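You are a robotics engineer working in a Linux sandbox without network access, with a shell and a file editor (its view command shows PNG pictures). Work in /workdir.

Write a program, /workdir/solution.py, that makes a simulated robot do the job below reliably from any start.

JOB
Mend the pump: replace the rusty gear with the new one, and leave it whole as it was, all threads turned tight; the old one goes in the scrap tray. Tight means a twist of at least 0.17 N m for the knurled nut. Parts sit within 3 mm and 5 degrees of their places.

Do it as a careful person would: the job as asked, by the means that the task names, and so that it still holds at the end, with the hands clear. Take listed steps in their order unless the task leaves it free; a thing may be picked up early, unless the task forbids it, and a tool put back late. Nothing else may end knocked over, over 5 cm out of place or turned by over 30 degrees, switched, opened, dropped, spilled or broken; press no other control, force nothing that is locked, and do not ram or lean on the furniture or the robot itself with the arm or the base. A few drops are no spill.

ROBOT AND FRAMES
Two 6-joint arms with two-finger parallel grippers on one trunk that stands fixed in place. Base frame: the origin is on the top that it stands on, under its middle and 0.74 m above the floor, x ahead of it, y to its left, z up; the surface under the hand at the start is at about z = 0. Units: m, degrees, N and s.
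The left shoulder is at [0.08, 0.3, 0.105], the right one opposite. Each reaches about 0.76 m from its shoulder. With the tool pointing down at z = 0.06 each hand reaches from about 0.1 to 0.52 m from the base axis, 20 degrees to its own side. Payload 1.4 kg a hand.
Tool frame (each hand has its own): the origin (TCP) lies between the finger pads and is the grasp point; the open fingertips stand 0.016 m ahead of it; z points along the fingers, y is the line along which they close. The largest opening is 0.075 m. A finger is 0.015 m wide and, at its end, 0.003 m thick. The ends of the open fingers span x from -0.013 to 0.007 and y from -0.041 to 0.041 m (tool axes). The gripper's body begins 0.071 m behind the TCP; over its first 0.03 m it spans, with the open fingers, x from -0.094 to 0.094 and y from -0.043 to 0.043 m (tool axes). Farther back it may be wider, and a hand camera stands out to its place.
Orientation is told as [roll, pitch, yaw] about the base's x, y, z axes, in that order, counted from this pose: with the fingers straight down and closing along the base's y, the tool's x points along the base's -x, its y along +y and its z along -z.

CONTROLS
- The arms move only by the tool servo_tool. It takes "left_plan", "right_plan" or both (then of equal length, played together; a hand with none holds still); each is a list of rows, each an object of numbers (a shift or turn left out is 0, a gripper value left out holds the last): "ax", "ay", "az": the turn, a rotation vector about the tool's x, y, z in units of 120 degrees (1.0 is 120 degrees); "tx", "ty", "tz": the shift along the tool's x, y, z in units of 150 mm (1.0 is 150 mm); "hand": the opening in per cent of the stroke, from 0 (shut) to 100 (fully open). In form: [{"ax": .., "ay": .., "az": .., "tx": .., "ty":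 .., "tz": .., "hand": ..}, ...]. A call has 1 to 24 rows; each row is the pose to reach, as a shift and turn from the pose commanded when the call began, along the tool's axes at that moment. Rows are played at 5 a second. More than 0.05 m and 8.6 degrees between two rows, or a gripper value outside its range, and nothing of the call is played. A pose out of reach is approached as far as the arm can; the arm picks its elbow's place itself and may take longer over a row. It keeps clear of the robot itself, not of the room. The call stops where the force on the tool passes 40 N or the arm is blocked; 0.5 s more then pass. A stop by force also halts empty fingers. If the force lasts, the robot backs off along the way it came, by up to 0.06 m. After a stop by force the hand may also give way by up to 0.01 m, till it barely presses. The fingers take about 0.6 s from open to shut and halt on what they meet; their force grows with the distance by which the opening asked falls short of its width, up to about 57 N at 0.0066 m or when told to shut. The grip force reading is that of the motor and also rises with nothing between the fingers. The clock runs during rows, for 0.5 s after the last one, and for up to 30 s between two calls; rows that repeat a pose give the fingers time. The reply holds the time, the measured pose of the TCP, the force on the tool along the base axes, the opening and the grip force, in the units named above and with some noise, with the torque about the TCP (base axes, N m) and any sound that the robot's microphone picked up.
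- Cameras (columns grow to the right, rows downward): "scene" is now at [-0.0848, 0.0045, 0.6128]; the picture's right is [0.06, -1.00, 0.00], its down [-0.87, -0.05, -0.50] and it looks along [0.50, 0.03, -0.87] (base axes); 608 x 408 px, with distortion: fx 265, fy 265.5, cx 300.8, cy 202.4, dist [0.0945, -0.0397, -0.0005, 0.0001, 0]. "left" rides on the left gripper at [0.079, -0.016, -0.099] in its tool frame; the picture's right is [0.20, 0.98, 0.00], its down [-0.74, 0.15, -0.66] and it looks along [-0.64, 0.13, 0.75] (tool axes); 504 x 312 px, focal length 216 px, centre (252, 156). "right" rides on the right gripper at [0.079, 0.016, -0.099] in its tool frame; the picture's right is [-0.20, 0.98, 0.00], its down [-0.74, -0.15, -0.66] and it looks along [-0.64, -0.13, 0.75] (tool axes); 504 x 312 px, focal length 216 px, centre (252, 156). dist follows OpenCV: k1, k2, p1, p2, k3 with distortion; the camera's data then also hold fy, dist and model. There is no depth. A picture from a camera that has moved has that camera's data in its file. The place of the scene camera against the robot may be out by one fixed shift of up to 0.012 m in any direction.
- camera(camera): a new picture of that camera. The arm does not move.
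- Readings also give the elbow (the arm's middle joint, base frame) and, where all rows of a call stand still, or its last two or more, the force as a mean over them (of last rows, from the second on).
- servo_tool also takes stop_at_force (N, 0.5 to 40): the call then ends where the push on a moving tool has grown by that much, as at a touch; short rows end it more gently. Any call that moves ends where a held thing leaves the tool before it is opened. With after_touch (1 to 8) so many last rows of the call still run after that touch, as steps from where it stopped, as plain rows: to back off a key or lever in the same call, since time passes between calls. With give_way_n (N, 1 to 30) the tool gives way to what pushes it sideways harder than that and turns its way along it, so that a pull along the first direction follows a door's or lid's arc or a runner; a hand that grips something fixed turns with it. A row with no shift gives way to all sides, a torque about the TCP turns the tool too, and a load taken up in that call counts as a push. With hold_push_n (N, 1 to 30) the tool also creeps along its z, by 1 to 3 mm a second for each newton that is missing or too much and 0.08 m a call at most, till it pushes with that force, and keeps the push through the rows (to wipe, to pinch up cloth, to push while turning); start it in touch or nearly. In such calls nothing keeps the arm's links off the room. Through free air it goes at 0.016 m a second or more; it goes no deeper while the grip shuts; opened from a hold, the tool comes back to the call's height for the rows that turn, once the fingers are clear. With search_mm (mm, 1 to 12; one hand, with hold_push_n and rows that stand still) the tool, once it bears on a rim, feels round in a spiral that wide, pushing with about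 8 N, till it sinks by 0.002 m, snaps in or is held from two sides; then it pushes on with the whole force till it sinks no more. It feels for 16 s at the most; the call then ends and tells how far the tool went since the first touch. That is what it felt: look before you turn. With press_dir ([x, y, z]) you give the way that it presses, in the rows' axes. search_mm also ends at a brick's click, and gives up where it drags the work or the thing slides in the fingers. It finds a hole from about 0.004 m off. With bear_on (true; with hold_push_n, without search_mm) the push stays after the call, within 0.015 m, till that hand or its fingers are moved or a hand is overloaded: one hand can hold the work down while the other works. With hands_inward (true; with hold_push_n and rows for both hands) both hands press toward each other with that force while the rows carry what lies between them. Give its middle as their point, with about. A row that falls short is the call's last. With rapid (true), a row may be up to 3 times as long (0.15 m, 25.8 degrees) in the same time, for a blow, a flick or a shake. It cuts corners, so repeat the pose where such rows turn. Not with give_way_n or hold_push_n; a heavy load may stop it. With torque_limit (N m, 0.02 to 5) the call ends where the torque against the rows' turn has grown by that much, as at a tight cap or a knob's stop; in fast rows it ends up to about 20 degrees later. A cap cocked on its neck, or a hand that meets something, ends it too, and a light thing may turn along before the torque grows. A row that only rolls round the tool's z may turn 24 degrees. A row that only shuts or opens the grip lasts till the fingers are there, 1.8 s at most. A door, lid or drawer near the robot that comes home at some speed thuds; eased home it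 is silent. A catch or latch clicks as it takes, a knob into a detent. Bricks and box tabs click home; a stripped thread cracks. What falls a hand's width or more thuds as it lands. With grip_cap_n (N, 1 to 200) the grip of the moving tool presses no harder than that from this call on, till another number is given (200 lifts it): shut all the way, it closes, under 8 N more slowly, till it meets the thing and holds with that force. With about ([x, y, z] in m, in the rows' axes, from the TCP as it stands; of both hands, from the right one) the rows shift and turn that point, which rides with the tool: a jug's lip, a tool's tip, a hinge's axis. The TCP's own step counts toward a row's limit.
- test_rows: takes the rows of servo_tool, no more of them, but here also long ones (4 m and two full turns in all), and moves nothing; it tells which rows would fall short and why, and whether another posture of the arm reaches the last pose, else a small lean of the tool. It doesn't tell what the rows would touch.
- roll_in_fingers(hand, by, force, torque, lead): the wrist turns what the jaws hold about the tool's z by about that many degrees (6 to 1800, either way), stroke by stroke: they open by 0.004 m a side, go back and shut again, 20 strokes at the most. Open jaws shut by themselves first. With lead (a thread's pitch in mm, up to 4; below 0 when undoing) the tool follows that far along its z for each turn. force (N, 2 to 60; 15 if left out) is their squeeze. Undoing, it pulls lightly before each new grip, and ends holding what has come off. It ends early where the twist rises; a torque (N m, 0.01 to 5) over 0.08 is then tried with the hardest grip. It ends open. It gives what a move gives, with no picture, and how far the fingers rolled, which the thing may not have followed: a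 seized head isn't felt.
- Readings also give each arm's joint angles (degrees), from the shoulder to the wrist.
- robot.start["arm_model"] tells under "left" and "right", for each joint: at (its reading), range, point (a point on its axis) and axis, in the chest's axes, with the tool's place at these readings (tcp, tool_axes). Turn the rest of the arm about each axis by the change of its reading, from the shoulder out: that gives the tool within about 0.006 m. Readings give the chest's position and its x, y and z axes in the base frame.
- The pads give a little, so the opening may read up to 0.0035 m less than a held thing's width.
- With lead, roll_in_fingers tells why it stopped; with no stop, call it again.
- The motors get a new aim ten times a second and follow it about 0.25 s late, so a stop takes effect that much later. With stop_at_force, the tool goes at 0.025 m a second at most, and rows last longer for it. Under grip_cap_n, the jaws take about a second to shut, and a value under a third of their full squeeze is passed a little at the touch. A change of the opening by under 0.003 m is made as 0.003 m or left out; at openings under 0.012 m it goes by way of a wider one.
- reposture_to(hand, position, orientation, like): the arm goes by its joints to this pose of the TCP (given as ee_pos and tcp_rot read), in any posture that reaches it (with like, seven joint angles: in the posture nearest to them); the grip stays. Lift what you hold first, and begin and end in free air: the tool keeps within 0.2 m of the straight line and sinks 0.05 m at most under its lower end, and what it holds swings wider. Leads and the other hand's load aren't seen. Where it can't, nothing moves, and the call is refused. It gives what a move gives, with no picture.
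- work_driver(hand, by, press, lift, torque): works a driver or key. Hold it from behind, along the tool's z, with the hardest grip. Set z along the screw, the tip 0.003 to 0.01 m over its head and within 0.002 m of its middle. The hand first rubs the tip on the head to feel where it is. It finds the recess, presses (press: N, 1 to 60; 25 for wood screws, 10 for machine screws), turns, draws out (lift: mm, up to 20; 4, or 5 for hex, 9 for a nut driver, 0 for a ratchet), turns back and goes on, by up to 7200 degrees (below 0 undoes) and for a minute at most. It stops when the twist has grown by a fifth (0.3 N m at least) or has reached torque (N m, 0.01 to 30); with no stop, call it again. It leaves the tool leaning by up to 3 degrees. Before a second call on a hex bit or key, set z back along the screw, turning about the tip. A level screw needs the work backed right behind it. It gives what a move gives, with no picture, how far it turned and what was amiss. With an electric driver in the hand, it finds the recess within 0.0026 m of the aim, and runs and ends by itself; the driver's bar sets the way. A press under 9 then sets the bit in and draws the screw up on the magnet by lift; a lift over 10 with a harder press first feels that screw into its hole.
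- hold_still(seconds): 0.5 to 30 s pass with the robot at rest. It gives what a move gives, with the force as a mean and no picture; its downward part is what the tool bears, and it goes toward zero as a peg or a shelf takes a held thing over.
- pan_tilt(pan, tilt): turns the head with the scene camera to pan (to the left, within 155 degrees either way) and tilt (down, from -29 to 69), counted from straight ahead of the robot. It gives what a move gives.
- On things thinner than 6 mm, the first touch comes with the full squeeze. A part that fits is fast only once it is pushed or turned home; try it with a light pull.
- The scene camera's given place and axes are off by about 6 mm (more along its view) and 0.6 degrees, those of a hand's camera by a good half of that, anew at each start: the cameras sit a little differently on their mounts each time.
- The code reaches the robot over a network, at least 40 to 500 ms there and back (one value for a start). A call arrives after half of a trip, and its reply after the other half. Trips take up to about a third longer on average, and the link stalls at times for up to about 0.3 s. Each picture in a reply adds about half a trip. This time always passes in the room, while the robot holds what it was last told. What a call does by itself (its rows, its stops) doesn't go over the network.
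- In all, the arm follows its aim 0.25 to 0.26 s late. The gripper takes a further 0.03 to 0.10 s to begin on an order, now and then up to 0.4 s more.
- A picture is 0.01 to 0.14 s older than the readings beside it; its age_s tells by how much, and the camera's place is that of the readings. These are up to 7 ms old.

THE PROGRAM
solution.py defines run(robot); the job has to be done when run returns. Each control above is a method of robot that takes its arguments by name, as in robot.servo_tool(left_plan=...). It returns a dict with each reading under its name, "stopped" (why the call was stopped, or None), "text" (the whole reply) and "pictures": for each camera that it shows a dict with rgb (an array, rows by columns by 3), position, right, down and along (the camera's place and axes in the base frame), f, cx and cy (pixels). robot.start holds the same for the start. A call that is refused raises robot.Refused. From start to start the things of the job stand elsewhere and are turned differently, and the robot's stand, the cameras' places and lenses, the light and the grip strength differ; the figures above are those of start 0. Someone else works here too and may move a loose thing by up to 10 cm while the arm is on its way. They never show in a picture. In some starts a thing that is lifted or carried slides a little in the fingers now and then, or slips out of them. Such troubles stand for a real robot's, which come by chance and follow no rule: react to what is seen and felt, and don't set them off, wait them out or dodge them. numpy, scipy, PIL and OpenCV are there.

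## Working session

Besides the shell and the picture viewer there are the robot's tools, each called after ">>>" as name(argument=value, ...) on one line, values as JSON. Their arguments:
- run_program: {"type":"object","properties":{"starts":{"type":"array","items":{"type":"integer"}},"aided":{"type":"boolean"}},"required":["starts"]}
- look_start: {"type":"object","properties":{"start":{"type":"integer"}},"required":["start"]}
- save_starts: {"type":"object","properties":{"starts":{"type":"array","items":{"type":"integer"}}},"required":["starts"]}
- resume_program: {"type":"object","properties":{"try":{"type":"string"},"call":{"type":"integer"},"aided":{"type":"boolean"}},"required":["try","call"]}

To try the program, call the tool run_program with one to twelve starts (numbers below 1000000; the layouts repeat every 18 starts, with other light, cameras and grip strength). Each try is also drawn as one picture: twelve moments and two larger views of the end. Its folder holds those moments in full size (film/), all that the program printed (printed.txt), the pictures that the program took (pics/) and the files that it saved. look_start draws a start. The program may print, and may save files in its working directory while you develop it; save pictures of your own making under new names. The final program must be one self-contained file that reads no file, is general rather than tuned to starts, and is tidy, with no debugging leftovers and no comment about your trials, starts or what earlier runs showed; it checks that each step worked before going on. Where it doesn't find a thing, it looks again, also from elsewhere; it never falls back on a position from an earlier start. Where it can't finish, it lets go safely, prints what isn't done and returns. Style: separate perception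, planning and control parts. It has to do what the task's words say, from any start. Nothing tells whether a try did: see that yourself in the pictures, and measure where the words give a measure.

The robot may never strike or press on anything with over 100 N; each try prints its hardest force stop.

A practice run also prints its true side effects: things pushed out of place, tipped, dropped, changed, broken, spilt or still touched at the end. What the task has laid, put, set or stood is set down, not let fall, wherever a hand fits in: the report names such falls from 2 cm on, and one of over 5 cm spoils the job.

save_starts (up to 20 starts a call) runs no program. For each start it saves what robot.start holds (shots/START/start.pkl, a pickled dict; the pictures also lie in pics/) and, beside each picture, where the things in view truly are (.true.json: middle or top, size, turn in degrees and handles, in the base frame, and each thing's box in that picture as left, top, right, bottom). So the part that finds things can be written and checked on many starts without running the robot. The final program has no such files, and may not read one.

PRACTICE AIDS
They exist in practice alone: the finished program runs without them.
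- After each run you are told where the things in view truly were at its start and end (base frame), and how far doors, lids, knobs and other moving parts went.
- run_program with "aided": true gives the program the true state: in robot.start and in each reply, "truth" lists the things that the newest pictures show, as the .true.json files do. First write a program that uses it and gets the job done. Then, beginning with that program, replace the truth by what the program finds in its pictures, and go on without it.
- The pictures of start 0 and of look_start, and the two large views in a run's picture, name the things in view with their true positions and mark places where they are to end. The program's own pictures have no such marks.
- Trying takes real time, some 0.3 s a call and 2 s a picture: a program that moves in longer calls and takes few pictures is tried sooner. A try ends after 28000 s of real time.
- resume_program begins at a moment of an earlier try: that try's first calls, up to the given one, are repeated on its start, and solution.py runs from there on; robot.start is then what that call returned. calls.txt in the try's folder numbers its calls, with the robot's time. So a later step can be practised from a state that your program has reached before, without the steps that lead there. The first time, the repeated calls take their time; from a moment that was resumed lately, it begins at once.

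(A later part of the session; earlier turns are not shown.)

```bash
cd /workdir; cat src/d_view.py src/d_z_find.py
```

```text
# ======================================================================================
# Perception: fitting shapes to a picture
# ======================================================================================

EDGE_PIXELS = 10.0      # so many pixels of an edge count as one independent measurement
FARTHEST = 60           # pixels by which a shape can be slid over the picture


class View:
    """One picture. Poses here are in the camera's frame (x right, y down, z ahead); `place` is the camera's own."""

    def __init__(self, picture, wood=None):
        self.rgb = np.asarray(picture['rgb'])[..., :3].astype(np.float32)
        self.height, self.width = self.rgb.shape[:2]
        self.focal = np.array([picture['f'], picture.get('fy', picture['f'])])
        self.centre = np.array([picture['cx'], picture['cy']]) - 0.5
        self.dist = np.array(picture['dist'], float) if picture.get('dist') is not None else None
        axes = np.array([picture['right'], picture['down'], picture['along']], float).T
        self.place = pose(picture['position'], Rotation.from_matrix(axes).as_matrix())
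        self.blockers = []
        self.maps = {}
        soft = np.log(cv2.GaussianBlur(self.rgb, (0, 0), 0.7) + 14)
        light = soft.mean(2)
        tint = cv2.GaussianBlur(np.dstack([soft[..., 0] - soft[..., 2], soft[..., 1] - light]), (0, 0), 0.5)
        self.tones = np.dstack([light, 1.3 * tint])
        soft = np.log(cv2.GaussianBlur(self.rgb, (0, 0), 1.0) + 6)
        self.colours = np.dstack([soft[..., 0] - soft[..., 1], soft[..., 1] - soft[..., 2], soft.mean(2)])
        self.wood = self.find_wood() if wood is None else wood
        self.colours -= self.wood

    def find_wood(self):
        """The bench's colour (red, yellow, light) in this camera."""
        colours = self.colours.reshape(-1, 3)
        brown = ((colours[:, :2] > (0.08, 0.12)) & (colours[:, :2] < (0.4, 0.55))).all(1)
        return np.median(colours[brown], 0) if brown.any() else np.float32([0.18, 0.29, 4.4])

    def project(self, points):
        flat = points[..., :2] / np.maximum(points[..., 2:], 1e-3)
        if self.dist is not None:
            r2 = np.minimum((flat ** 2).sum(-1, keepdims=True), 2.5)
            flat = flat * (1 + r2 * (self.dist[0] + r2 * (self.dist[1] + r2 * self.dist[4])))
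        return flat * self.focal + self.centre

    def rays(self, pixels):
        wanted = (np.asarray(pixels, float) - self.centre) / self.focal
        flat = wanted
        for _ in range(0 if self.dist is None else 8):
            r2 = np.minimum((flat ** 2).sum(-1, keepdims=True), 2.5)
            flat = wanted / (1 + r2 * (self.dist[0] + r2 * (self.dist[1] + r2 * self.dist[4])))
        return np.concatenate([flat, np.ones_like(flat[..., :1])], -1)

    def inside(self, pixels, border=3):
        return ((pixels >= border) & (pixels <= np.array([self.width, self.height]) - 1 - border)).all(-1)

    def sample(self, image, pixels):
        pixels = np.asarray(pixels, np.float32)
        grid = pixels.reshape(len(pixels), -1, 2)
        values = cv2.remap(image, grid, None, cv2.INTER_LINEAR, borderMode=cv2.BORDER_REPLICATE)
        return values.reshape(pixels.shape[:-1] + image.shape[2:])

    def hidden(self, points, bodies, grow):
        result = np.zeros(len(points), bool)
        for shape, T in bodies:
            back = inv(T)
            result |= shape.hides(back[:3, 3], apply(back, points), grow)
        return result

    def visible(self, shape, T, others=(), blockers=True):
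        """Indices of the shape's edge points that show in the picture."""
        eye = inv(T)[:3, 3]
        front = np.einsum('ikj,ij->ik', shape.faces, eye - shape.points) > 0
        index = np.flatnonzero((front[:, 0] != front[:, 1]) | (shape.crease & front[:, 0]))
        points = apply(T, shape.points[index])
        keep = (points[:, 2] > 0.02) & self.inside(self.project(points))
        index, points = index[keep], points[keep]
        hidden = self.hidden(points, [(shape, T), *others], -0.25 * MM)
        if blockers:
            hidden |= self.hidden(points, self.blockers, 1.0 * MM)
        return index[~hidden]

    def outline(self, shape, T, index):
        """Points, pixels, edge normals in the picture and weights (edge length in pixels)."""
        points = apply(T, shape.points[index])
        pixels = self.project(points)
        run = self.project(points + shape.steps[index] @ T[:3, :3].T) - pixels
        length = np.maximum(np.hypot(*run.T), 1e-6)
        normals = np.c_[run[:, 1], -run[:, 0]] / length[:, None]
        return points, pixels, normals, np.minimum(length, 3) * shape.weights[index]

    def edge_peaks(self, pixels, normals, reach):
        """Along each normal: offsets (px) and strengths (0 to 1) of the changes of tone."""
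        offsets = np.arange(-reach - 2, reach + 3, dtype=float)
        line = pixels[:, None] + offsets[None, :, None] * normals[:, None]
        along = np.c_[-normals[:, 1], normals[:, 0]][:, None] * 0.8
        before, after = self.sample(self.tones, line - along), self.sample(self.tones, line + along)
        tones = (before + after) / 2
        across = np.linalg.norm(tones[:, 2:] - tones[:, :-2], axis=2) / 2
        lengthwise = np.linalg.norm(after - before, axis=2)[:, 2:-2] / 1.6
        low, mid, high = across[:, :-2], across[:, 1:-1], across[:, 2:]
        peak = (mid >= low) & (mid > high)
        shift = np.where(peak, 0.5 * (low - high) / np.minimum(low - 2 * mid + high, -1e-9), 0)
        square = mid ** 2 / (mid ** 2 + lengthwise ** 2 + 1e-9)
        return offsets[2:-2] + shift, peak * mid ** 2 / (mid ** 2 + 0.04 ** 2) * square ** 3

    def match(self, pixels, normals, spread):
        """The likeliest edge near each point: its offset along the normal, and the trust in it."""
        offsets, strength = self.edge_peaks(pixels, normals, int(np.ceil(2.2 * spread)))
        belief = strength * np.exp(-0.5 * (offsets / spread) ** 2)
        best = belief.argmax(1)
        rows = np.arange(len(best))
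        return offsets[rows, best], belief[rows, best]

    def slopes(self, points, pixels, normals, frame):
        """How far each point moves along its normal for a shift and turn of the body in `frame`."""
        flat = points[:, :2] / points[:, 2:]
        scaled = normals * self.focal
        pull = np.c_[scaled, -(scaled * flat).sum(1)] / points[:, 2:]
        return np.c_[pull @ frame[:3, :3], np.cross(points - frame[:3, 3], pull) @ frame[:3, :3]]

    @cached_property
    def gradients(self):
        """The products xx, yy and xy of the tones' slopes."""
        dx = cv2.Sobel(self.tones, -1, 1, 0, scale=0.125)
        dy = cv2.Sobel(self.tones, -1, 0, 1, scale=0.125)
        return (dx * dx).sum(2), (dy * dy).sum(2), (dx * dy).sum(2)

    @cached_property
    def grain(self):
        """Like the gradients, but all clear edges count alike."""
        xx, yy, xy = self.gradients
        return cv2.GaussianBlur(np.dstack([xx, yy, xy]) / (xx + yy + 0.06 ** 2)[..., None], (0, 0), 1.2)

    def edge_maps(self, blur):
        """Edge strength for each of eight directions, spread out by so many pixels, with a blank border."""
        if blur not in self.maps:
            xx, yy, xy = self.gradients
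            energy = xx + yy + 1e-9
            maps = []
            for angle in np.arange(8) * np.pi / 8:
                c, s = np.cos(angle), np.sin(angle)
                share = (c * c * xx + 2 * c * s * xy + s * s * yy) / energy
                strength = (share ** 6 * energy / (energy + 0.05 ** 2)).astype(np.float32)
                maps.append(cv2.GaussianBlur(strength, (0, 0), blur))
            maps = np.array(maps)
            self.maps[blur] = np.pad(maps - 0.6 * maps.mean(0), ((0, 0), (FARTHEST, FARTHEST), (FARTHEST, FARTHEST)))
        return self.maps[blur]

    def sweep(self, shape, T, reach, others=(), blur=1.2, count=3, blockers=True):
        """Slides the shape over the picture by up to `reach` pixels; returns the best (score, pixel shift)."""
        index = self.visible(shape, T, others, blockers)
        if len(index) < 8:
            return []
        _, pixels, normals, weights = self.outline(shape, T, index[::1 + len(index) // 400])
        kind = np.round(np.arctan2(normals[:, 1], normals[:, 0]) / (np.pi / 8)).astype(int) % 8
        reach = min(reach, FARTHEST)
        maps, size = self.edge_maps(blur)[:, FARTHEST - reach:, FARTHEST - reach:], 2 * reach + 1
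        total = np.zeros((size, size), np.float32)
        weights = weights * np.sqrt(len(index) / len(weights) / weights.sum())
        for (u, v), k, weight in zip(np.round(pixels).astype(int).tolist(), kind.tolist(), weights.tolist()):
            total += weight * maps[k, v:v + size, u:u + size]
        rows, columns = np.nonzero(total >= cv2.dilate(total, np.ones((7, 7), np.uint8)))
        order = np.argsort(-total[rows, columns])[:count]
        return [(float(total[rows[k], columns[k]]), np.array([columns[k], rows[k]]) - reach) for k in order]

    def score(self, shape, T, index):
        """The share of the shape's visible outline that has an edge under it."""
        if len(index) < 8:
            return 0.0
        _, pixels, normals, weights = self.outline(shape, T, index)
        return float(self.match(pixels, normals, 0.8)[1] @ weights / weights.sum())

    def silhouette(self, bodies):
        """1 for the pixels that show these bodies."""
        mask = np.zeros((self.height, self.width), np.uint8)
        for shape, T in bodies:
            for loft in shape.lofts:
                corners = apply(T, loft.rings.reshape(-1, 3))
                if loft.hides and corners[:, 2].min() > 5 * MM:
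                    cv2.fillConvexPoly(mask, cv2.convexHull(np.round(self.project(corners)).astype(np.int32)), 1)
        return mask

    def tint_of(self, shape, T):
        """The (red, yellow) that shows inside the shape's outline; None if it is hidden."""
        mask = cv2.erode(self.silhouette([(shape, T)]) & (1 - self.silhouette(self.blockers)), np.ones((3, 3)))
        return np.median(self.colours[mask > 0], 0)[:2] if mask.sum() > 20 else None

    def pull(self, shape, T, index, frame, spread):
        """Normal equations for the shift and turn in `frame` that brings the shape's points onto edges."""
        if len(index) < 8:
            return np.zeros((6, 6)), np.zeros(6)
        points, pixels, normals, weights = self.outline(shape, T, index)
        offsets, trust = self.match(pixels, normals, spread)
        slopes = self.slopes(points, pixels, normals, frame)
        weighted = slopes.T * (trust * weights / (EDGE_PIXELS * spread ** 2))
        return weighted @ slopes, weighted @ offsets

    def fit(self, shape, expected, frame, doubt, others=(), start=None, spreads=(2.5, 1.5, 1.0, 0.7), blockers=True):
        """Moves the shape onto the picture's edges. `doubt` is how far it may be from `expected`
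        (shifts along, and turns about, the axes of `frame`). Returns its pose and score."""
        T = expected if start is None else start
        change = inv(frame) @ T @ inv(expected) @ frame
        twist = np.r_[change[:3, 3], turn_vector(change[:3, :3])]
        index = []
        for stage, spread in enumerate(spreads):
            if stage % 2 == 0:
                index = self.visible(shape, T, others, blockers)
            for _ in range(3):
                stiffness, force = self.pull(shape, T, index, pose(apply(frame, twist[:3]), frame[:3, :3]), spread)
                twist = twist + np.linalg.solve(stiffness + np.diag(doubt ** -2.0), force - twist / doubt ** 2)
                T = frame @ twist_pose(twist) @ inv(frame) @ expected
        return T, self.score(shape, T, index)

    def search(self, shape, guesses, reach, fitter, others=(), blur=1.5, tries=3, blockers=True):
        """Sweeps each guessed pose over the picture and refines the best hits with fitter(T, pixel shift)."""
        hits = [(score, k, shift) for k, T in enumerate(guesses)
                for score, shift in self.sweep(shape, T, reach, others, blur, 2, blockers)]
        hits.sort(key=lambda hit: -hit[0])
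        fits = [fitter(guesses[k], shift) for _, k, shift in hits[:tries]]
        return max(fits, key=lambda fit: fit[1], default=(guesses[0], 0.0))

    def swung(self, T, shift, anchor=(0, 0, 0)):
        """The pose swung round the camera so that its anchor point moves by `shift` pixels."""
        point = apply(T, anchor)
        return pose(rotation=turn(np.cross(unit(point), unit(self.rays(self.project(point) + shift))))) @ T

    def slid(self, T, shift, normal, anchor=(0, 0, 0)):
        """The pose slid in a plane so that its anchor point moves by `shift` pixels."""
        point = apply(T, anchor)
        ray = self.rays(self.project(point) + shift)
        return moved(T, ray * (point @ normal) / (ray @ normal) - point)


# ======================================================================================
# Perception: finding things on the bench. Poses here are in the base frame.
# ======================================================================================

CELL = 3 * MM
GRID = np.dstack(np.meshgrid(np.arange(0.08, 0.62, CELL), np.arange(-0.45, 0.56, CELL), indexing='ij'))


def in_camera(view, bodies):
    back = inv(view.place)
    return [(shape, back @ T) for shape, T in bodies]


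def from_above(view, height, bodies=()):
    """The pixels of a level grid at this height, and which of them show neither a known body nor the robot."""
    points = apply(inv(view.place), np.dstack([GRID, np.full(GRID.shape[:2], height)]))
    pixels = view.project(points)
    shown = (points[..., 2] > 0.05) & view.inside(pixels)
    on_bench = points[shown] * view.place[2, 3] / (view.place[2, 3] - height)
    shown[shown] = ~view.hidden(on_bench, view.blockers + in_camera(view, bodies), 3 * MM)
    return pixels, shown


def hints(view, thing, bodies=(), count=4):
    """Places (x, y) where a patch of the thing's size stands out, the likeliest first: by its tint, or, as steel
    mirrors the colours round it, by edges that run all ways."""
    pixels, shown = from_above(view, 0.6 * thing.height, bodies)
    size = np.sqrt(thing.half.prod()) / CELL

    def mean(values, spread, floor):
        share = cv2.GaussianBlur(shown.astype(float), (0, 0), spread)
        return cv2.GaussianBlur(values * shown, (0, 0), spread) / np.maximum(share, floor)

    if thing.is_steel:
        xx, yy, xy = (mean(values, 0.8 * size, 0.7) for values in view.sample(view.grain, pixels).transpose(2, 0, 1))
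        response = 2 * ((xx + yy) / 2 - np.hypot((xx - yy) / 2, xy))
    else:
        colours = view.sample(view.colours, pixels)[..., :2]
        along = colours @ thing.tint / norm(thing.tint) ** 2
        aside = np.linalg.norm(colours - along[..., None] * thing.tint, axis=2)
        likeness = np.clip(1.6 * along - 0.5, 0, 1) * np.exp(-(aside / (0.06 + 0.3 * norm(thing.tint))) ** 2)
        response = mean(likeness, 0.5 * size, 0.7) - 1.3 * mean(likeness, 1.5 * size, 0.3)
    peaks = (response >= cv2.dilate(response, np.ones((9, 9)))) & (response > 0.08)
    return GRID[peaks][np.argsort(-response[peaks])[:count]]


def locate(view, thing, guesses, bodies=(), reach=15 * MM, loose=2 * MM, tries=3):
    """Fits a thing that stands near one of the guessed poses, its height out by `loose`. Returns pose and score."""
    back, others = inv(view.place), in_camera(view, bodies)
    doubt = np.r_[6 * MM, 6 * MM, loose, 0.4 * DEG, 0.4 * DEG, 7 * DEG]

    def fitter(T, shift):
        T = view.slid(T, shift, back[:3, 2], thing.middle)
        return view.fit(thing.shape, T, pose(T[:3, 3], back[:3, :3]), doubt, others)

    pixels = int(reach * view.focal[0] / norm(guesses[0][:3, 3] - view.place[:3, 3])) + 2
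    T, score = view.search(thing.shape, [back @ T for T in guesses], pixels, fitter, others, tries=tries)
    return view.place @ T, score


def every_yaw(thing, T):
    count = max(1, round(thing.period / min(10 * DEG, 4 * MM / thing.radius + 5 * DEG)))
    return [moved(T, by=UP * thing.period * k / count) for k in range(count)]


def discover(view, thing, bodies=(), heights=(0.0,), count=4):
    """Every (pose, score) at which the thing might stand in this picture, the best first."""
    found = []
    for x, y in hints(view, thing, bodies, count):
        guesses = [T for z in heights for T in every_yaw(thing, pose([x, y, z]))]
        found.append(locate(view, thing, guesses, bodies, 10 * MM + 0.3 * thing.radius))
    return sorted(found, key=lambda fit: -fit[1])


def find_upright(view, thing, bench):
    """Pose and score of a loose thing that stands upright: near its known place, or else anywhere in the picture."""
    bodies, found = bench.bodies(thing), [(None, 0.0)]
    if thing.place is not None:
        shares = (-0.33, 0, 0.33) if 0 < thing.period < 90 * DEG else (0,)
        found = [locate(view, thing, [thing.place @ spin(share * thing.period) for share in shares], bodies, 18 * MM)]
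    if found[0][1] < thing.good_fit + 0.05:
        heights = (0.0, bench.rest.height) if thing in (bench.plate, bench.cover) else (0.0,)
        others = [other.place[:2, 3] for other in bench.loose_parts(thing)]
        fits = discover(view, thing, [body for body in bodies if body[0] is not bench.rest.shape], heights)
        found += [fit for fit in fits if all(norm(fit[0][:2, 3] - other) > 15 * MM for other in others)]
    return max(found, key=lambda fit: fit[1])


def find_leaflet(views):
    """The pose of the leaflet's foot: a long line with wood before it and white paper behind. None without one."""
    pale, wood = np.zeros((2, *GRID.shape[:2]), np.float32)
    for view in views:
        pixels, shown = from_above(view, 0.0)
        colours = view.sample(view.colours, pixels)
        pale[shown & (colours[..., 2] > 0.25) & (colours[..., 1] < -0.08)] = 1
        wood[shown & (np.abs(colours[..., :2]) < 0.1).all(2)] = 1
    best, place = 0.3, None
    for yaw in np.arange(-40, 41, 2) * DEG:
        strip = np.zeros((2, 151, 151), np.float32)
        for layer, (first, last) in zip(strip, ((0.5, 4.5), (-4.5, -0.5))):
            corners = box((last - first) / 2, 70, ((last + first) / 2, 0)) @ spin(yaw)[:2, :2].T + 75
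            cv2.fillConvexPoly(layer, np.round(corners[:, ::-1]).astype(np.int32), 1.0)
        behind, before = (cv2.filter2D(image, -1, layer / layer.sum(), borderType=cv2.BORDER_CONSTANT)
                          for image, layer in zip((pale - 0.5 * wood, wood), strip))
        response = behind * np.minimum(before + 0.3, 1)
        if response.max() > best:
            best = response.max()
            place = pose([*GRID.reshape(-1, 2)[response.argmax()], 0]) @ spin(yaw) @ pose([-CELL, 0, 0])
    return place


def find_mount(view, tool, opening):
    """The camera's true pose on the tool, from where the fingers show."""
    gripper, told = gripper_shape(opening), inv(view.place) @ tool
    doubt = np.r_[[4 * MM] * 3, [0.3 * DEG] * 3]

    def fitter(T, shift):
        return view.fit(gripper, told, np.eye(4), doubt, start=view.slid(T, shift, UP), spreads=(3, 2, 1.5, 1, 0.7))

    T, score = view.search(gripper, [moved(told, (0, 0, z * MM)) for z in (-5, 0, 5)], 18, fitter)
    log('mount', score, mmdeg(gap(told, T)))  #dev
    return inv(T if score > 0.35 else told)


def fit_afresh(view, shape, expected, others=()):
    """Pose (in the camera) and score of a large body, while the camera's own pose is still rough."""
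    told = inv(view.place) @ expected
    doubt = np.r_[[12 * MM] * 3, [4 * DEG] * 3]

    def fitter(T, shift):
        start = view.swung(T, shift, (0, 0, 0.04))
        return view.fit(shape, told, np.eye(4), doubt, others, start, spreads=(4, 3, 2, 1.5, 1, 0.7))

    guesses = [spin(roll * DEG) @ moved(told, told[:3, 3] * far) for roll in (-6, -2, 2, 6) for far in (-0.05, 0.05)]
    return view.search(shape, guesses, 55, fitter, others, blur=2.0, tries=4)


def fit_in_hand(view, part, hold):
    """Pose in the tool frame and score of a part that is thought to be held so; it may have slid."""
    expected = view.tool @ hold
    T, score = view.fit(part.shape, expected, view.tool, np.r_[1.5 * MM, 0.4 * MM, 0.8 * MM, 0.6 * DEG, 1.5 * DEG, 4 * DEG])
    doubt = np.r_[3 * MM, 0.5 * MM, 4 * MM, 0.8 * DEG, 6 * DEG, 8 * DEG]

    def fitter(guess, shift):
        start = view.slid(guess, shift, view.tool[:3, 0], part.middle)
        return view.fit(part.shape, expected, view.tool, doubt, start=start)

    guesses = [view.tool @ pose(rotation=turn([0, pitch * DEG, 0])) @ hold @ spin(share * part.period)
               for pitch in (-12, -6, 0, 6, 12) for share in ((-0.33, 0, 0.33) if part.is_round and part.period else (0,))]
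    slid, better = view.search(part.shape, guesses, 10, fitter)
    log('   in hand', part.name, score, mmdeg(gap(hold, inv(view.tool) @ T)), better, mmdeg(gap(hold, inv(view.tool) @ slid)))  #dev
    return (inv(view.tool) @ slid, better) if better > score + 0.12 else (inv(view.tool) @ T, score)


def rise_on_pump(view, part, bench):
    """How far above its seat a part sits on its pins, how it is tilted there, and the fit's score."""
    others, seat = in_camera(view, [(bench.pump_shape(part), bench.pump.place)]), inv(view.place) @ bench.pump.place @ part.seat
    seats = every_yaw(part, np.eye(4)) if part.is_round else [np.eye(4)]
    rises = np.arange(-1 * MM, part.mouth - part.seat[2, 3], 0.8 * MM)
    poses = [seat @ pose(UP * rise) @ turned for rise in rises for turned in seats]
    T = max(poses, key=lambda T: view.score(part.shape, T, view.visible(part.shape, T, others)))
    doubt = np.r_[0.25 * MM, 0.25 * MM, 2 * MM, 1 * DEG, 1 * DEG, 3 * DEG]
    T, score = view.fit(part.shape, T, T, doubt, others, spreads=(1.5, 1.0, 0.7))
    return (inv(seat) @ T)[2, 3], tilt_of(inv(seat) @ T), score


def drive_gear_yaw(view, bench):
    """How the drive gear is turned in the open pump, and the fit's score."""
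    gear, pump = bench.drive_gear, inv(view.place) @ bench.pump.place
    others, doubt = [(bench.pump_shape(), pump)], np.r_[[0.3 * MM] * 3, 0.3 * DEG, 0.3 * DEG, 6 * DEG]
    guesses = [pump @ T for T in every_yaw(gear, pose([0, SHAFT_Y * MM, bench.new_gear.seat[2, 3]]))]
    T, score = max((view.fit(gear.shape, T, T, doubt, others) for T in guesses), key=lambda fit: fit[1])
    return yaw_of(inv(pump) @ T), score
```

```bash
cd /workdir; cat src/d_z_lying.py src/e_arm.py
```

```text
# ======================================================================================
# Perception: finding a part that has fallen and may lie any way up, on anything
# ======================================================================================

def attitudes(part):
    """Poses about the part's middle that coarsely cover all the ways it may lie."""
    if part.is_round:
        phases = np.arange(3 if part.period else 1) * part.period / 3
        turns = [turn(UP * azimuth) @ turn([tilt, 0, 0]) @ turn(UP * phase)
                 for tilt in np.arange(0, 91 if part.two_faced else 181, 18) * DEG
                 for azimuth in np.linspace(0, 360 * DEG, int(18 * np.sin(tilt)) + 1, endpoint=False) for phase in phases]
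    else:
        rolls = (0, 35, -35, 70, -70) + (() if part.two_faced else (120, -120, 160, -160))
        leans = np.array([(0, roll, 0) for roll in rolls] + [(pitch, 0, 0) for pitch in (22, -22, 45, -45)]) * DEG
        turns = [turn(UP * yaw) @ turn(lean) for lean in leans for yaw in np.arange(0, part.period - 1e-6, 10 * DEG)]
    return [pose(rotation=rotation) @ pose(-part.middle) for rotation in turns]


def unexplained(view, bodies):
    """1 for the pixels that lie neither on the hand nor on an edge of a known body (these are in the camera)."""
    known = cv2.dilate(view.silhouette(view.blockers), np.ones((7, 7), np.uint8))
    for shape, T in bodies:
        index = view.visible(shape, T, [body for body in bodies if body[0] is not shape])
        ends = [view.project(apply(T, shape.points[index] + side * shape.steps[index])) for side in (-0.5, 0.5)]
        cv2.polylines(known, np.round(np.stack(ends, 1)).astype(np.int32), False, 1, 4)
    return 1 - known


def merit(view, part, T, others=(), chance=0.15):
    """The length of the part's outline (T is in the camera) that has edges under it beyond what chance gives."""
    index = view.visible(part.shape, T, others)
    if len(index) < 8:
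        return 0.0
    _, pixels, normals, weights = view.outline(part.shape, T, index)
    lengths = weights / part.shape.weights[index] * norm(T[:3, 3]) / view.focal[0]
    return (view.match(pixels, normals, 0.8)[1] - chance) @ lengths


def likely_poses(view, part, point, count):
    """The best (merit, pose) of the part with its middle near this point, by one picture."""
    guesses = [inv(view.place) @ pose(point) @ attitude for attitude in attitudes(part)]
    pixels = int((9 * MM + 0.35 * part.radius) * view.focal[0] / norm(point - view.place[:3, 3])) + 2
    hits = [(score, k, shift) for k, T in enumerate(guesses) for score, shift in view.sweep(part.shape, T, pixels, (), 1.5, 1)]
    fits = []
    for _, k, shift in sorted(hits, key=lambda hit: -hit[0])[:3 * count]:
        T = view.swung(guesses[k], shift, part.middle)
        T, _ = view.fit(part.shape, T, T @ pose(part.middle), np.r_[[8 * MM] * 3, [12 * DEG] * 3],
                        spreads=(2.5, 2, 1.5, 1, 0.7, 0.7))
        fits.append((merit(view, part, T), view.place @ T))
    return sorted(fits, key=lambda fit: -fit[0])[:count]


def gaps(points, bodies):
    """How far each point is from the bench and these bodies."""
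    return np.min([points[:, 2]] + [shape.distances(apply(inv(place), points)) for shape, place in bodies], 0)


def unrest(part, T, supports, walls):
    """A length that grows as a part in this pose would hang in the air, be sunk in something or topple."""
    points = apply(T, part.shape.skin)
    below = gaps(points, supports)
    around = np.minimum(below, gaps(points, walls))
    feet = cv2.convexHull((points[around < max(around.min(), 0) + 3 * MM, :2] / MM).astype(np.float32))
    overhang = -cv2.pointPolygonTest(feet, (points.mean(0)[:2] / MM).tolist(), True) * MM
    return 3 * max(0.0, max(below.min(), -around.min()) - 4.5 * MM) + np.clip(overhang, 0, 10 * MM)


def fit_together(views, part, T):
    """Fits the part to several pictures at once."""
    shape, backs = part.shape, [inv(view.place) for view in views]
    damping = np.diag(np.r_[[4 * MM] * 3, [8 * DEG] * 3] ** -2.0)
    for spread in (3.5, 2.5, 1.8, 1.3):
        shown = [view.visible(shape, back @ T) for view, back in zip(views, backs)]
        for _ in range(3):
            frame = pose(apply(T, part.middle))
            stiffness, force = map(sum, zip(*(view.pull(shape, back @ T, index, back @ frame, spread)
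                                              for view, back, index in zip(views, backs, shown))))
            T = frame @ twist_pose(np.linalg.solve(stiffness + damping, force)) @ inv(frame) @ T
    return T


def follow_up(view, part, bodies):
    """Pose and score of a part that lies, any way up, very near its known place."""
    expected, others = inv(view.place) @ part.place, in_camera(view, bodies)

    def fitter(T, shift):
        T = view.swung(T, shift, part.middle)
        return view.fit(part.shape, T, pose(apply(T, part.middle)), np.r_[[2.5 * MM] * 3, [2 * DEG] * 3], others)

    T, score = view.search(part.shape, [expected], 9, fitter, others, tries=2)
    return view.place @ T, score


class Hunt:
    """The latest pictures taken in search of one part, and what they tell together."""

    def __init__(self, part, bench):
        self.part, self.bench, self.supports, self.walls = part, bench, bench.supports(part), bench.walls()
        self.views = []
        self.ruled_out = [apply(other.place, other.middle) for other in bench.loose_parts(part)]
        if part.is_round:
            mounted = [apply(other.seat, other.middle) for other in (*bench.nuts, bench.sprocket) if other.mounted]
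            self.ruled_out += list(apply(bench.pump.place, [(0, SHAFT_Y * MM, 40 * MM), *mounted]))
        self.ruled_out += [first for first, second in itertools.combinations(part.misses, 2) if norm(first - second) < 8 * MM]

    def add(self, view):
        """Takes in a picture, and maps where edges run all ways in it that no known body accounts for."""
        view.others = in_camera(view, self.bench.bodies(self.part))
        xx, yy, xy = cv2.GaussianBlur(view.grain * unexplained(view, view.others)[..., None], (0, 0), 7).transpose(2, 0, 1)
        view.oddness = xx + yy - np.hypot(xx - yy, 2 * xy)
        self.views = self.views[-5:] + [view]

    @staticmethod
    def shows(view, point):
        seen = apply(inv(view.place), [point + UP * 6 * MM])
        return (0.03 < seen[0, 2] and norm(seen) < 0.42 and view.inside(view.project(seen), 10)[0]
                and not view.hidden(seen, view.blockers + view.others, -3 * MM)[0])

    def showing(self, point):
        """The pictures that show this point, the nearest last."""
        return sorted((view for view in self.views if self.shows(view, point)), key=lambda view: -norm(view.place[:3, 3] - point))

    def has_room(self, point):
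        """Whether the part's middle can be at this point."""
        return (-5 * MM < gaps(point[None], self.supports)[0] < self.part.radius + 4 * MM and gaps(point[None], self.walls)[0] > 0
                and all(norm(point - other) > 16 * MM for other in self.ruled_out))

    def odd_points(self, view):
        """Points behind the odd spots of a picture at which a small thing could lie."""
        eye = view.place[:3, 3]
        rows, columns = np.nonzero((view.oddness >= cv2.dilate(view.oddness, np.ones((15, 15)))) & (view.oddness > 0.12))
        points = [eye + ray * (z - eye[2]) / ray[2] for ray in view.rays(np.c_[columns, rows]) @ view.place[:3, :3].T
                  for z in np.array([12, 24, 38, 55, 70, 85]) * MM if ray[2] < -0.2]
        return [point for point in points if self.has_room(point) and self.shows(view, point)]

    def oddness(self, point):
        values = [view.sample(view.oddness, view.project(apply(inv(view.place), [point])))[0] for view in self.showing(point)]
        return np.exp(np.mean(np.log(np.maximum(values + [0.1], 0.02))))

    def leads(self, count):
        """Points where the part's middle may be, the likeliest first. A flat part has few edges, so its tint and the
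        pump's top are tried."""
        view = self.views[-1]
        if self.part.is_round:
            points = sorted((point for view in self.views[-3:] for point in self.odd_points(view)),
                            key=self.oddness, reverse=True)
        else:
            points = [np.r_[point, 12 * MM] for point in hints(view, self.part, self.supports + self.walls, 2)]
            points += list(apply(self.bench.pump.place, np.array([(0, 0, 75), (45, 0, 35), (-45, 0, 35)]) * MM))
        chosen = []
        for point in points:
            if all(norm(point - other) > 20 * MM for other in self.ruled_out + chosen):
                chosen.append(point)
        return chosen[:count]

    def joint_merit(self, views, T, chance=0.15):
        part, merits = self.part, []
        for view in views:
            seen = inv(view.place) @ T
            seen, _ = view.fit(part.shape, seen, seen @ pose(part.middle), np.r_[[0.7 * MM] * 3, [1 * DEG] * 3], view.others,
                               spreads=(1.2, 0.8))
            merits.append(merit(view, part, seen, view.others, chance))
        return np.mean(merits) - unrest(part, T, self.supports, self.walls)

    def worth(self, views, T):
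        """Over 1 where the pictures leave no doubt that the part is in this pose."""
        part = self.part
        tints = [tint for view in views if (tint := view.tint_of(part.shape, inv(view.place) @ T)) is not None]
        if not tints or not self.has_room(apply(T, part.middle)):
            return 0.0
        return self.joint_merit(views, T) / (2.6 * part.radius) * (1 if norm(np.median(tints, 0) - part.tint) < 0.21 else 0.4)

    def identify(self, point):
        """Worth and pose of the part near this point."""
        part, views = self.part, self.showing(point)[-3:]
        poses = [fit_together(views, part, T) for view in views for _, T in likely_poses(view, part, point, 14 // len(views))]
        if not poses:
            return 0.0, pose(point)
        poses.sort(key=lambda T: -self.joint_merit(views, T))
        if part.two_faced:
            T = poses[0] if poses[0][2, 2] > 0 else poses[0] @ part.turned_over
        else:
            rivals = [fit_together(views, part, T @ spin(yaw) @ part.turned_over) for T in poses[:2] for yaw in (0, np.pi)]
            T = max(poses[:2] + rivals, key=lambda T: self.joint_merit(views, T, 0.35))
        return self.worth(views, T), T


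# ======================================================================================
# Planning: the arm's kinematics, and how its true pose differs from its readings
# ======================================================================================

JOINTS = [0, 1, 3, 4, 5, 6]


class Chain:
    def __init__(self, start, side):
        model, chest = start['arm_model'][side], np.array(start['chest position'])
        self.zero = np.array(model['at'])[JOINTS] * DEG
        self.limits = np.array(model['range'])[JOINTS] * DEG
        self.points = np.array(model['point'])[JOINTS] + chest
        self.axes = unit(np.array(model['axis'])[JOINTS])
        self.tool = pose(model['tcp'] + chest, Rotation.from_matrix(np.array(model['tool_axes']).T).as_matrix())
        self.foot = self.points[0, :2]

    def solve(self, angles):
        """The tool's pose and the Jacobian at these joint angles."""
        T, points, axes = np.eye(4), np.empty((6, 3)), np.empty((6, 3))
        for k in range(6):
            points[k], axes[k] = apply(T, self.points[k]), T[:3, :3] @ self.axes[k]
            rotation = turn(self.axes[k] * (angles[k] - self.zero[k]))
            T = T @ pose(self.points[k] - rotation @ self.points[k], rotation)
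        T = T @ self.tool
        return T, np.vstack([np.cross(axes, T[:3, 3] - points).T, axes.T])

    def forward(self, angles):
        return self.solve(angles)[0]

    def inverse(self, T, near):
        """Joint angles for a pose, or None where it is out of reach."""
        angles = np.array(near, float)
        for _ in range(30):
            now, jacobian = self.solve(angles)
            error = gap(now, T)
            if np.abs(error).max() < 2e-6:
                return angles
            step = np.linalg.solve(jacobian.T @ jacobian + 1e-7 * np.eye(6), jacobian.T @ error)
            angles += step * min(1, 0.35 / np.abs(step).max())
        return None

    def bearing(self, point):
        x, y = np.asarray(point)[:2] - self.foot
        return np.arctan2(y, x)

    def usual(self, T):
        """Rough joint angles for a pose with the tool more or less down."""
        bearing = self.bearing(T[:3, 3])
        angles = self.zero.copy()
        angles[0] += (bearing - self.bearing(self.tool[:3, 3])) * np.sign(self.axes[0, 2])
        angles[5] += wrap(heading(T) - heading(self.tool) - bearing) * np.sign(self.axes[5, 2])
        return angles

    def leaned(self, T, angle, about=None):
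        """The pose with the fingers swung away from the shoulder."""
        about = T[:3, 3] if about is None else about
        bearing = self.bearing(about)
        swing = pose(about, turn(angle * np.array([np.sin(bearing), -np.cos(bearing), 0])))
        return swing @ pose(-about) @ T

    def room(self, angles):
        """How far the nearest joint is from the end of its range."""
        return -np.inf if angles is None else min((angles - self.limits[:, 0]).min(), (self.limits[:, 1] - angles).min())


class Calibration:
    """Joint offsets, the first joint's backlash and the camera's mount, from sightings of things that stand still."""
    NOISE = np.r_[[0.7 * MM] * 3, [0.2 * DEG] * 3]
    DOUBT = np.r_[[2.2 * DEG] * 6, 0.1 * DEG, [0.25 * MM] * 3, [0.35 * DEG] * 3]
    USUAL = np.r_[np.zeros(6), 0.17 * DEG, np.zeros(6)]

    def __init__(self, chain, mount):
        self.chain, self.rough_mount = chain, mount
        self.values = self.USUAL.copy()
        self.sightings, self.marks = [], {}

    def offsets(self, slack, values=None):
        values = self.values if values is None else values
        return values[:6] + np.r_[slack * values[6], np.zeros(5)]

    def mount(self, values=None):
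        values = self.values if values is None else values
        return twist_pose(values[7:13]) @ self.rough_mount

    def add(self, name, rough, doubt, angles, slack, seen):
        """Takes in that a thing, standing level on the bench near `rough`, was `seen` at this pose in the camera."""
        self.marks.setdefault(name, (rough, np.asarray(doubt)))
        self.sightings.append((name, angles, slack, seen))
        names = list(self.marks)
        doubt = np.concatenate([self.DOUBT] + [self.marks[n][1] for n in names])
        usual = np.r_[self.USUAL, np.zeros(3 * len(names))]

        def place(values, name):
            x, y, yaw = values[13 + 3 * names.index(name):][:3]
            return moved(self.marks[name][0], (x, y, 0), (0, 0, yaw))

        def misfit(values):
            rows = [gap(place(values, n), self.chain.forward(a + self.offsets(s, values)) @ self.mount(values) @ T)
                    / self.NOISE for n, a, s, T in self.sightings]
            return np.concatenate(rows + [(values - usual) / doubt])

        values = np.r_[self.values, np.zeros(3 * len(names))]
        for _ in range(3):
            now = misfit(values)
            slopes = np.array([(misfit(values + step) - now) / 1e-6 for step in np.eye(len(values)) * 1e-6]).T
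            values = values - np.linalg.lstsq(slopes, now, rcond=None)[0]
        self.values = values[:13]
        return place(values, name)


class Friction:
    """How far each joint trails its aim: a sag that drifts with posture and load, and a friction either way."""

    def __init__(self):
        self.state = np.array([[0, -0.2, 0, 0.05, 0, 0], [0.3, 0.75, 0.72, 0.6, 0.42, 0.38]]).T * DEG
        self.spread = np.tile(np.diag([0.2 * DEG, 0.15 * DEG]) ** 2, (6, 1, 1))

    def lag(self, way):
        return self.state[:, 0] + way * self.state[:, 1]

    def learn(self, way, lag):
        for k in np.flatnonzero(way):
            spread, row = self.spread[k] + np.diag([0.07 * DEG, 0.015 * DEG]) ** 2, np.array([1, way[k]])
            gain = spread @ row / (row @ spread @ row + (0.16 * DEG) ** 2)
            self.state[k] += gain * np.clip(lag[k] - row @ self.state[k], -0.5 * DEG, 0.5 * DEG)
            self.spread[k] = spread - np.outer(gain, row @ spread)
```

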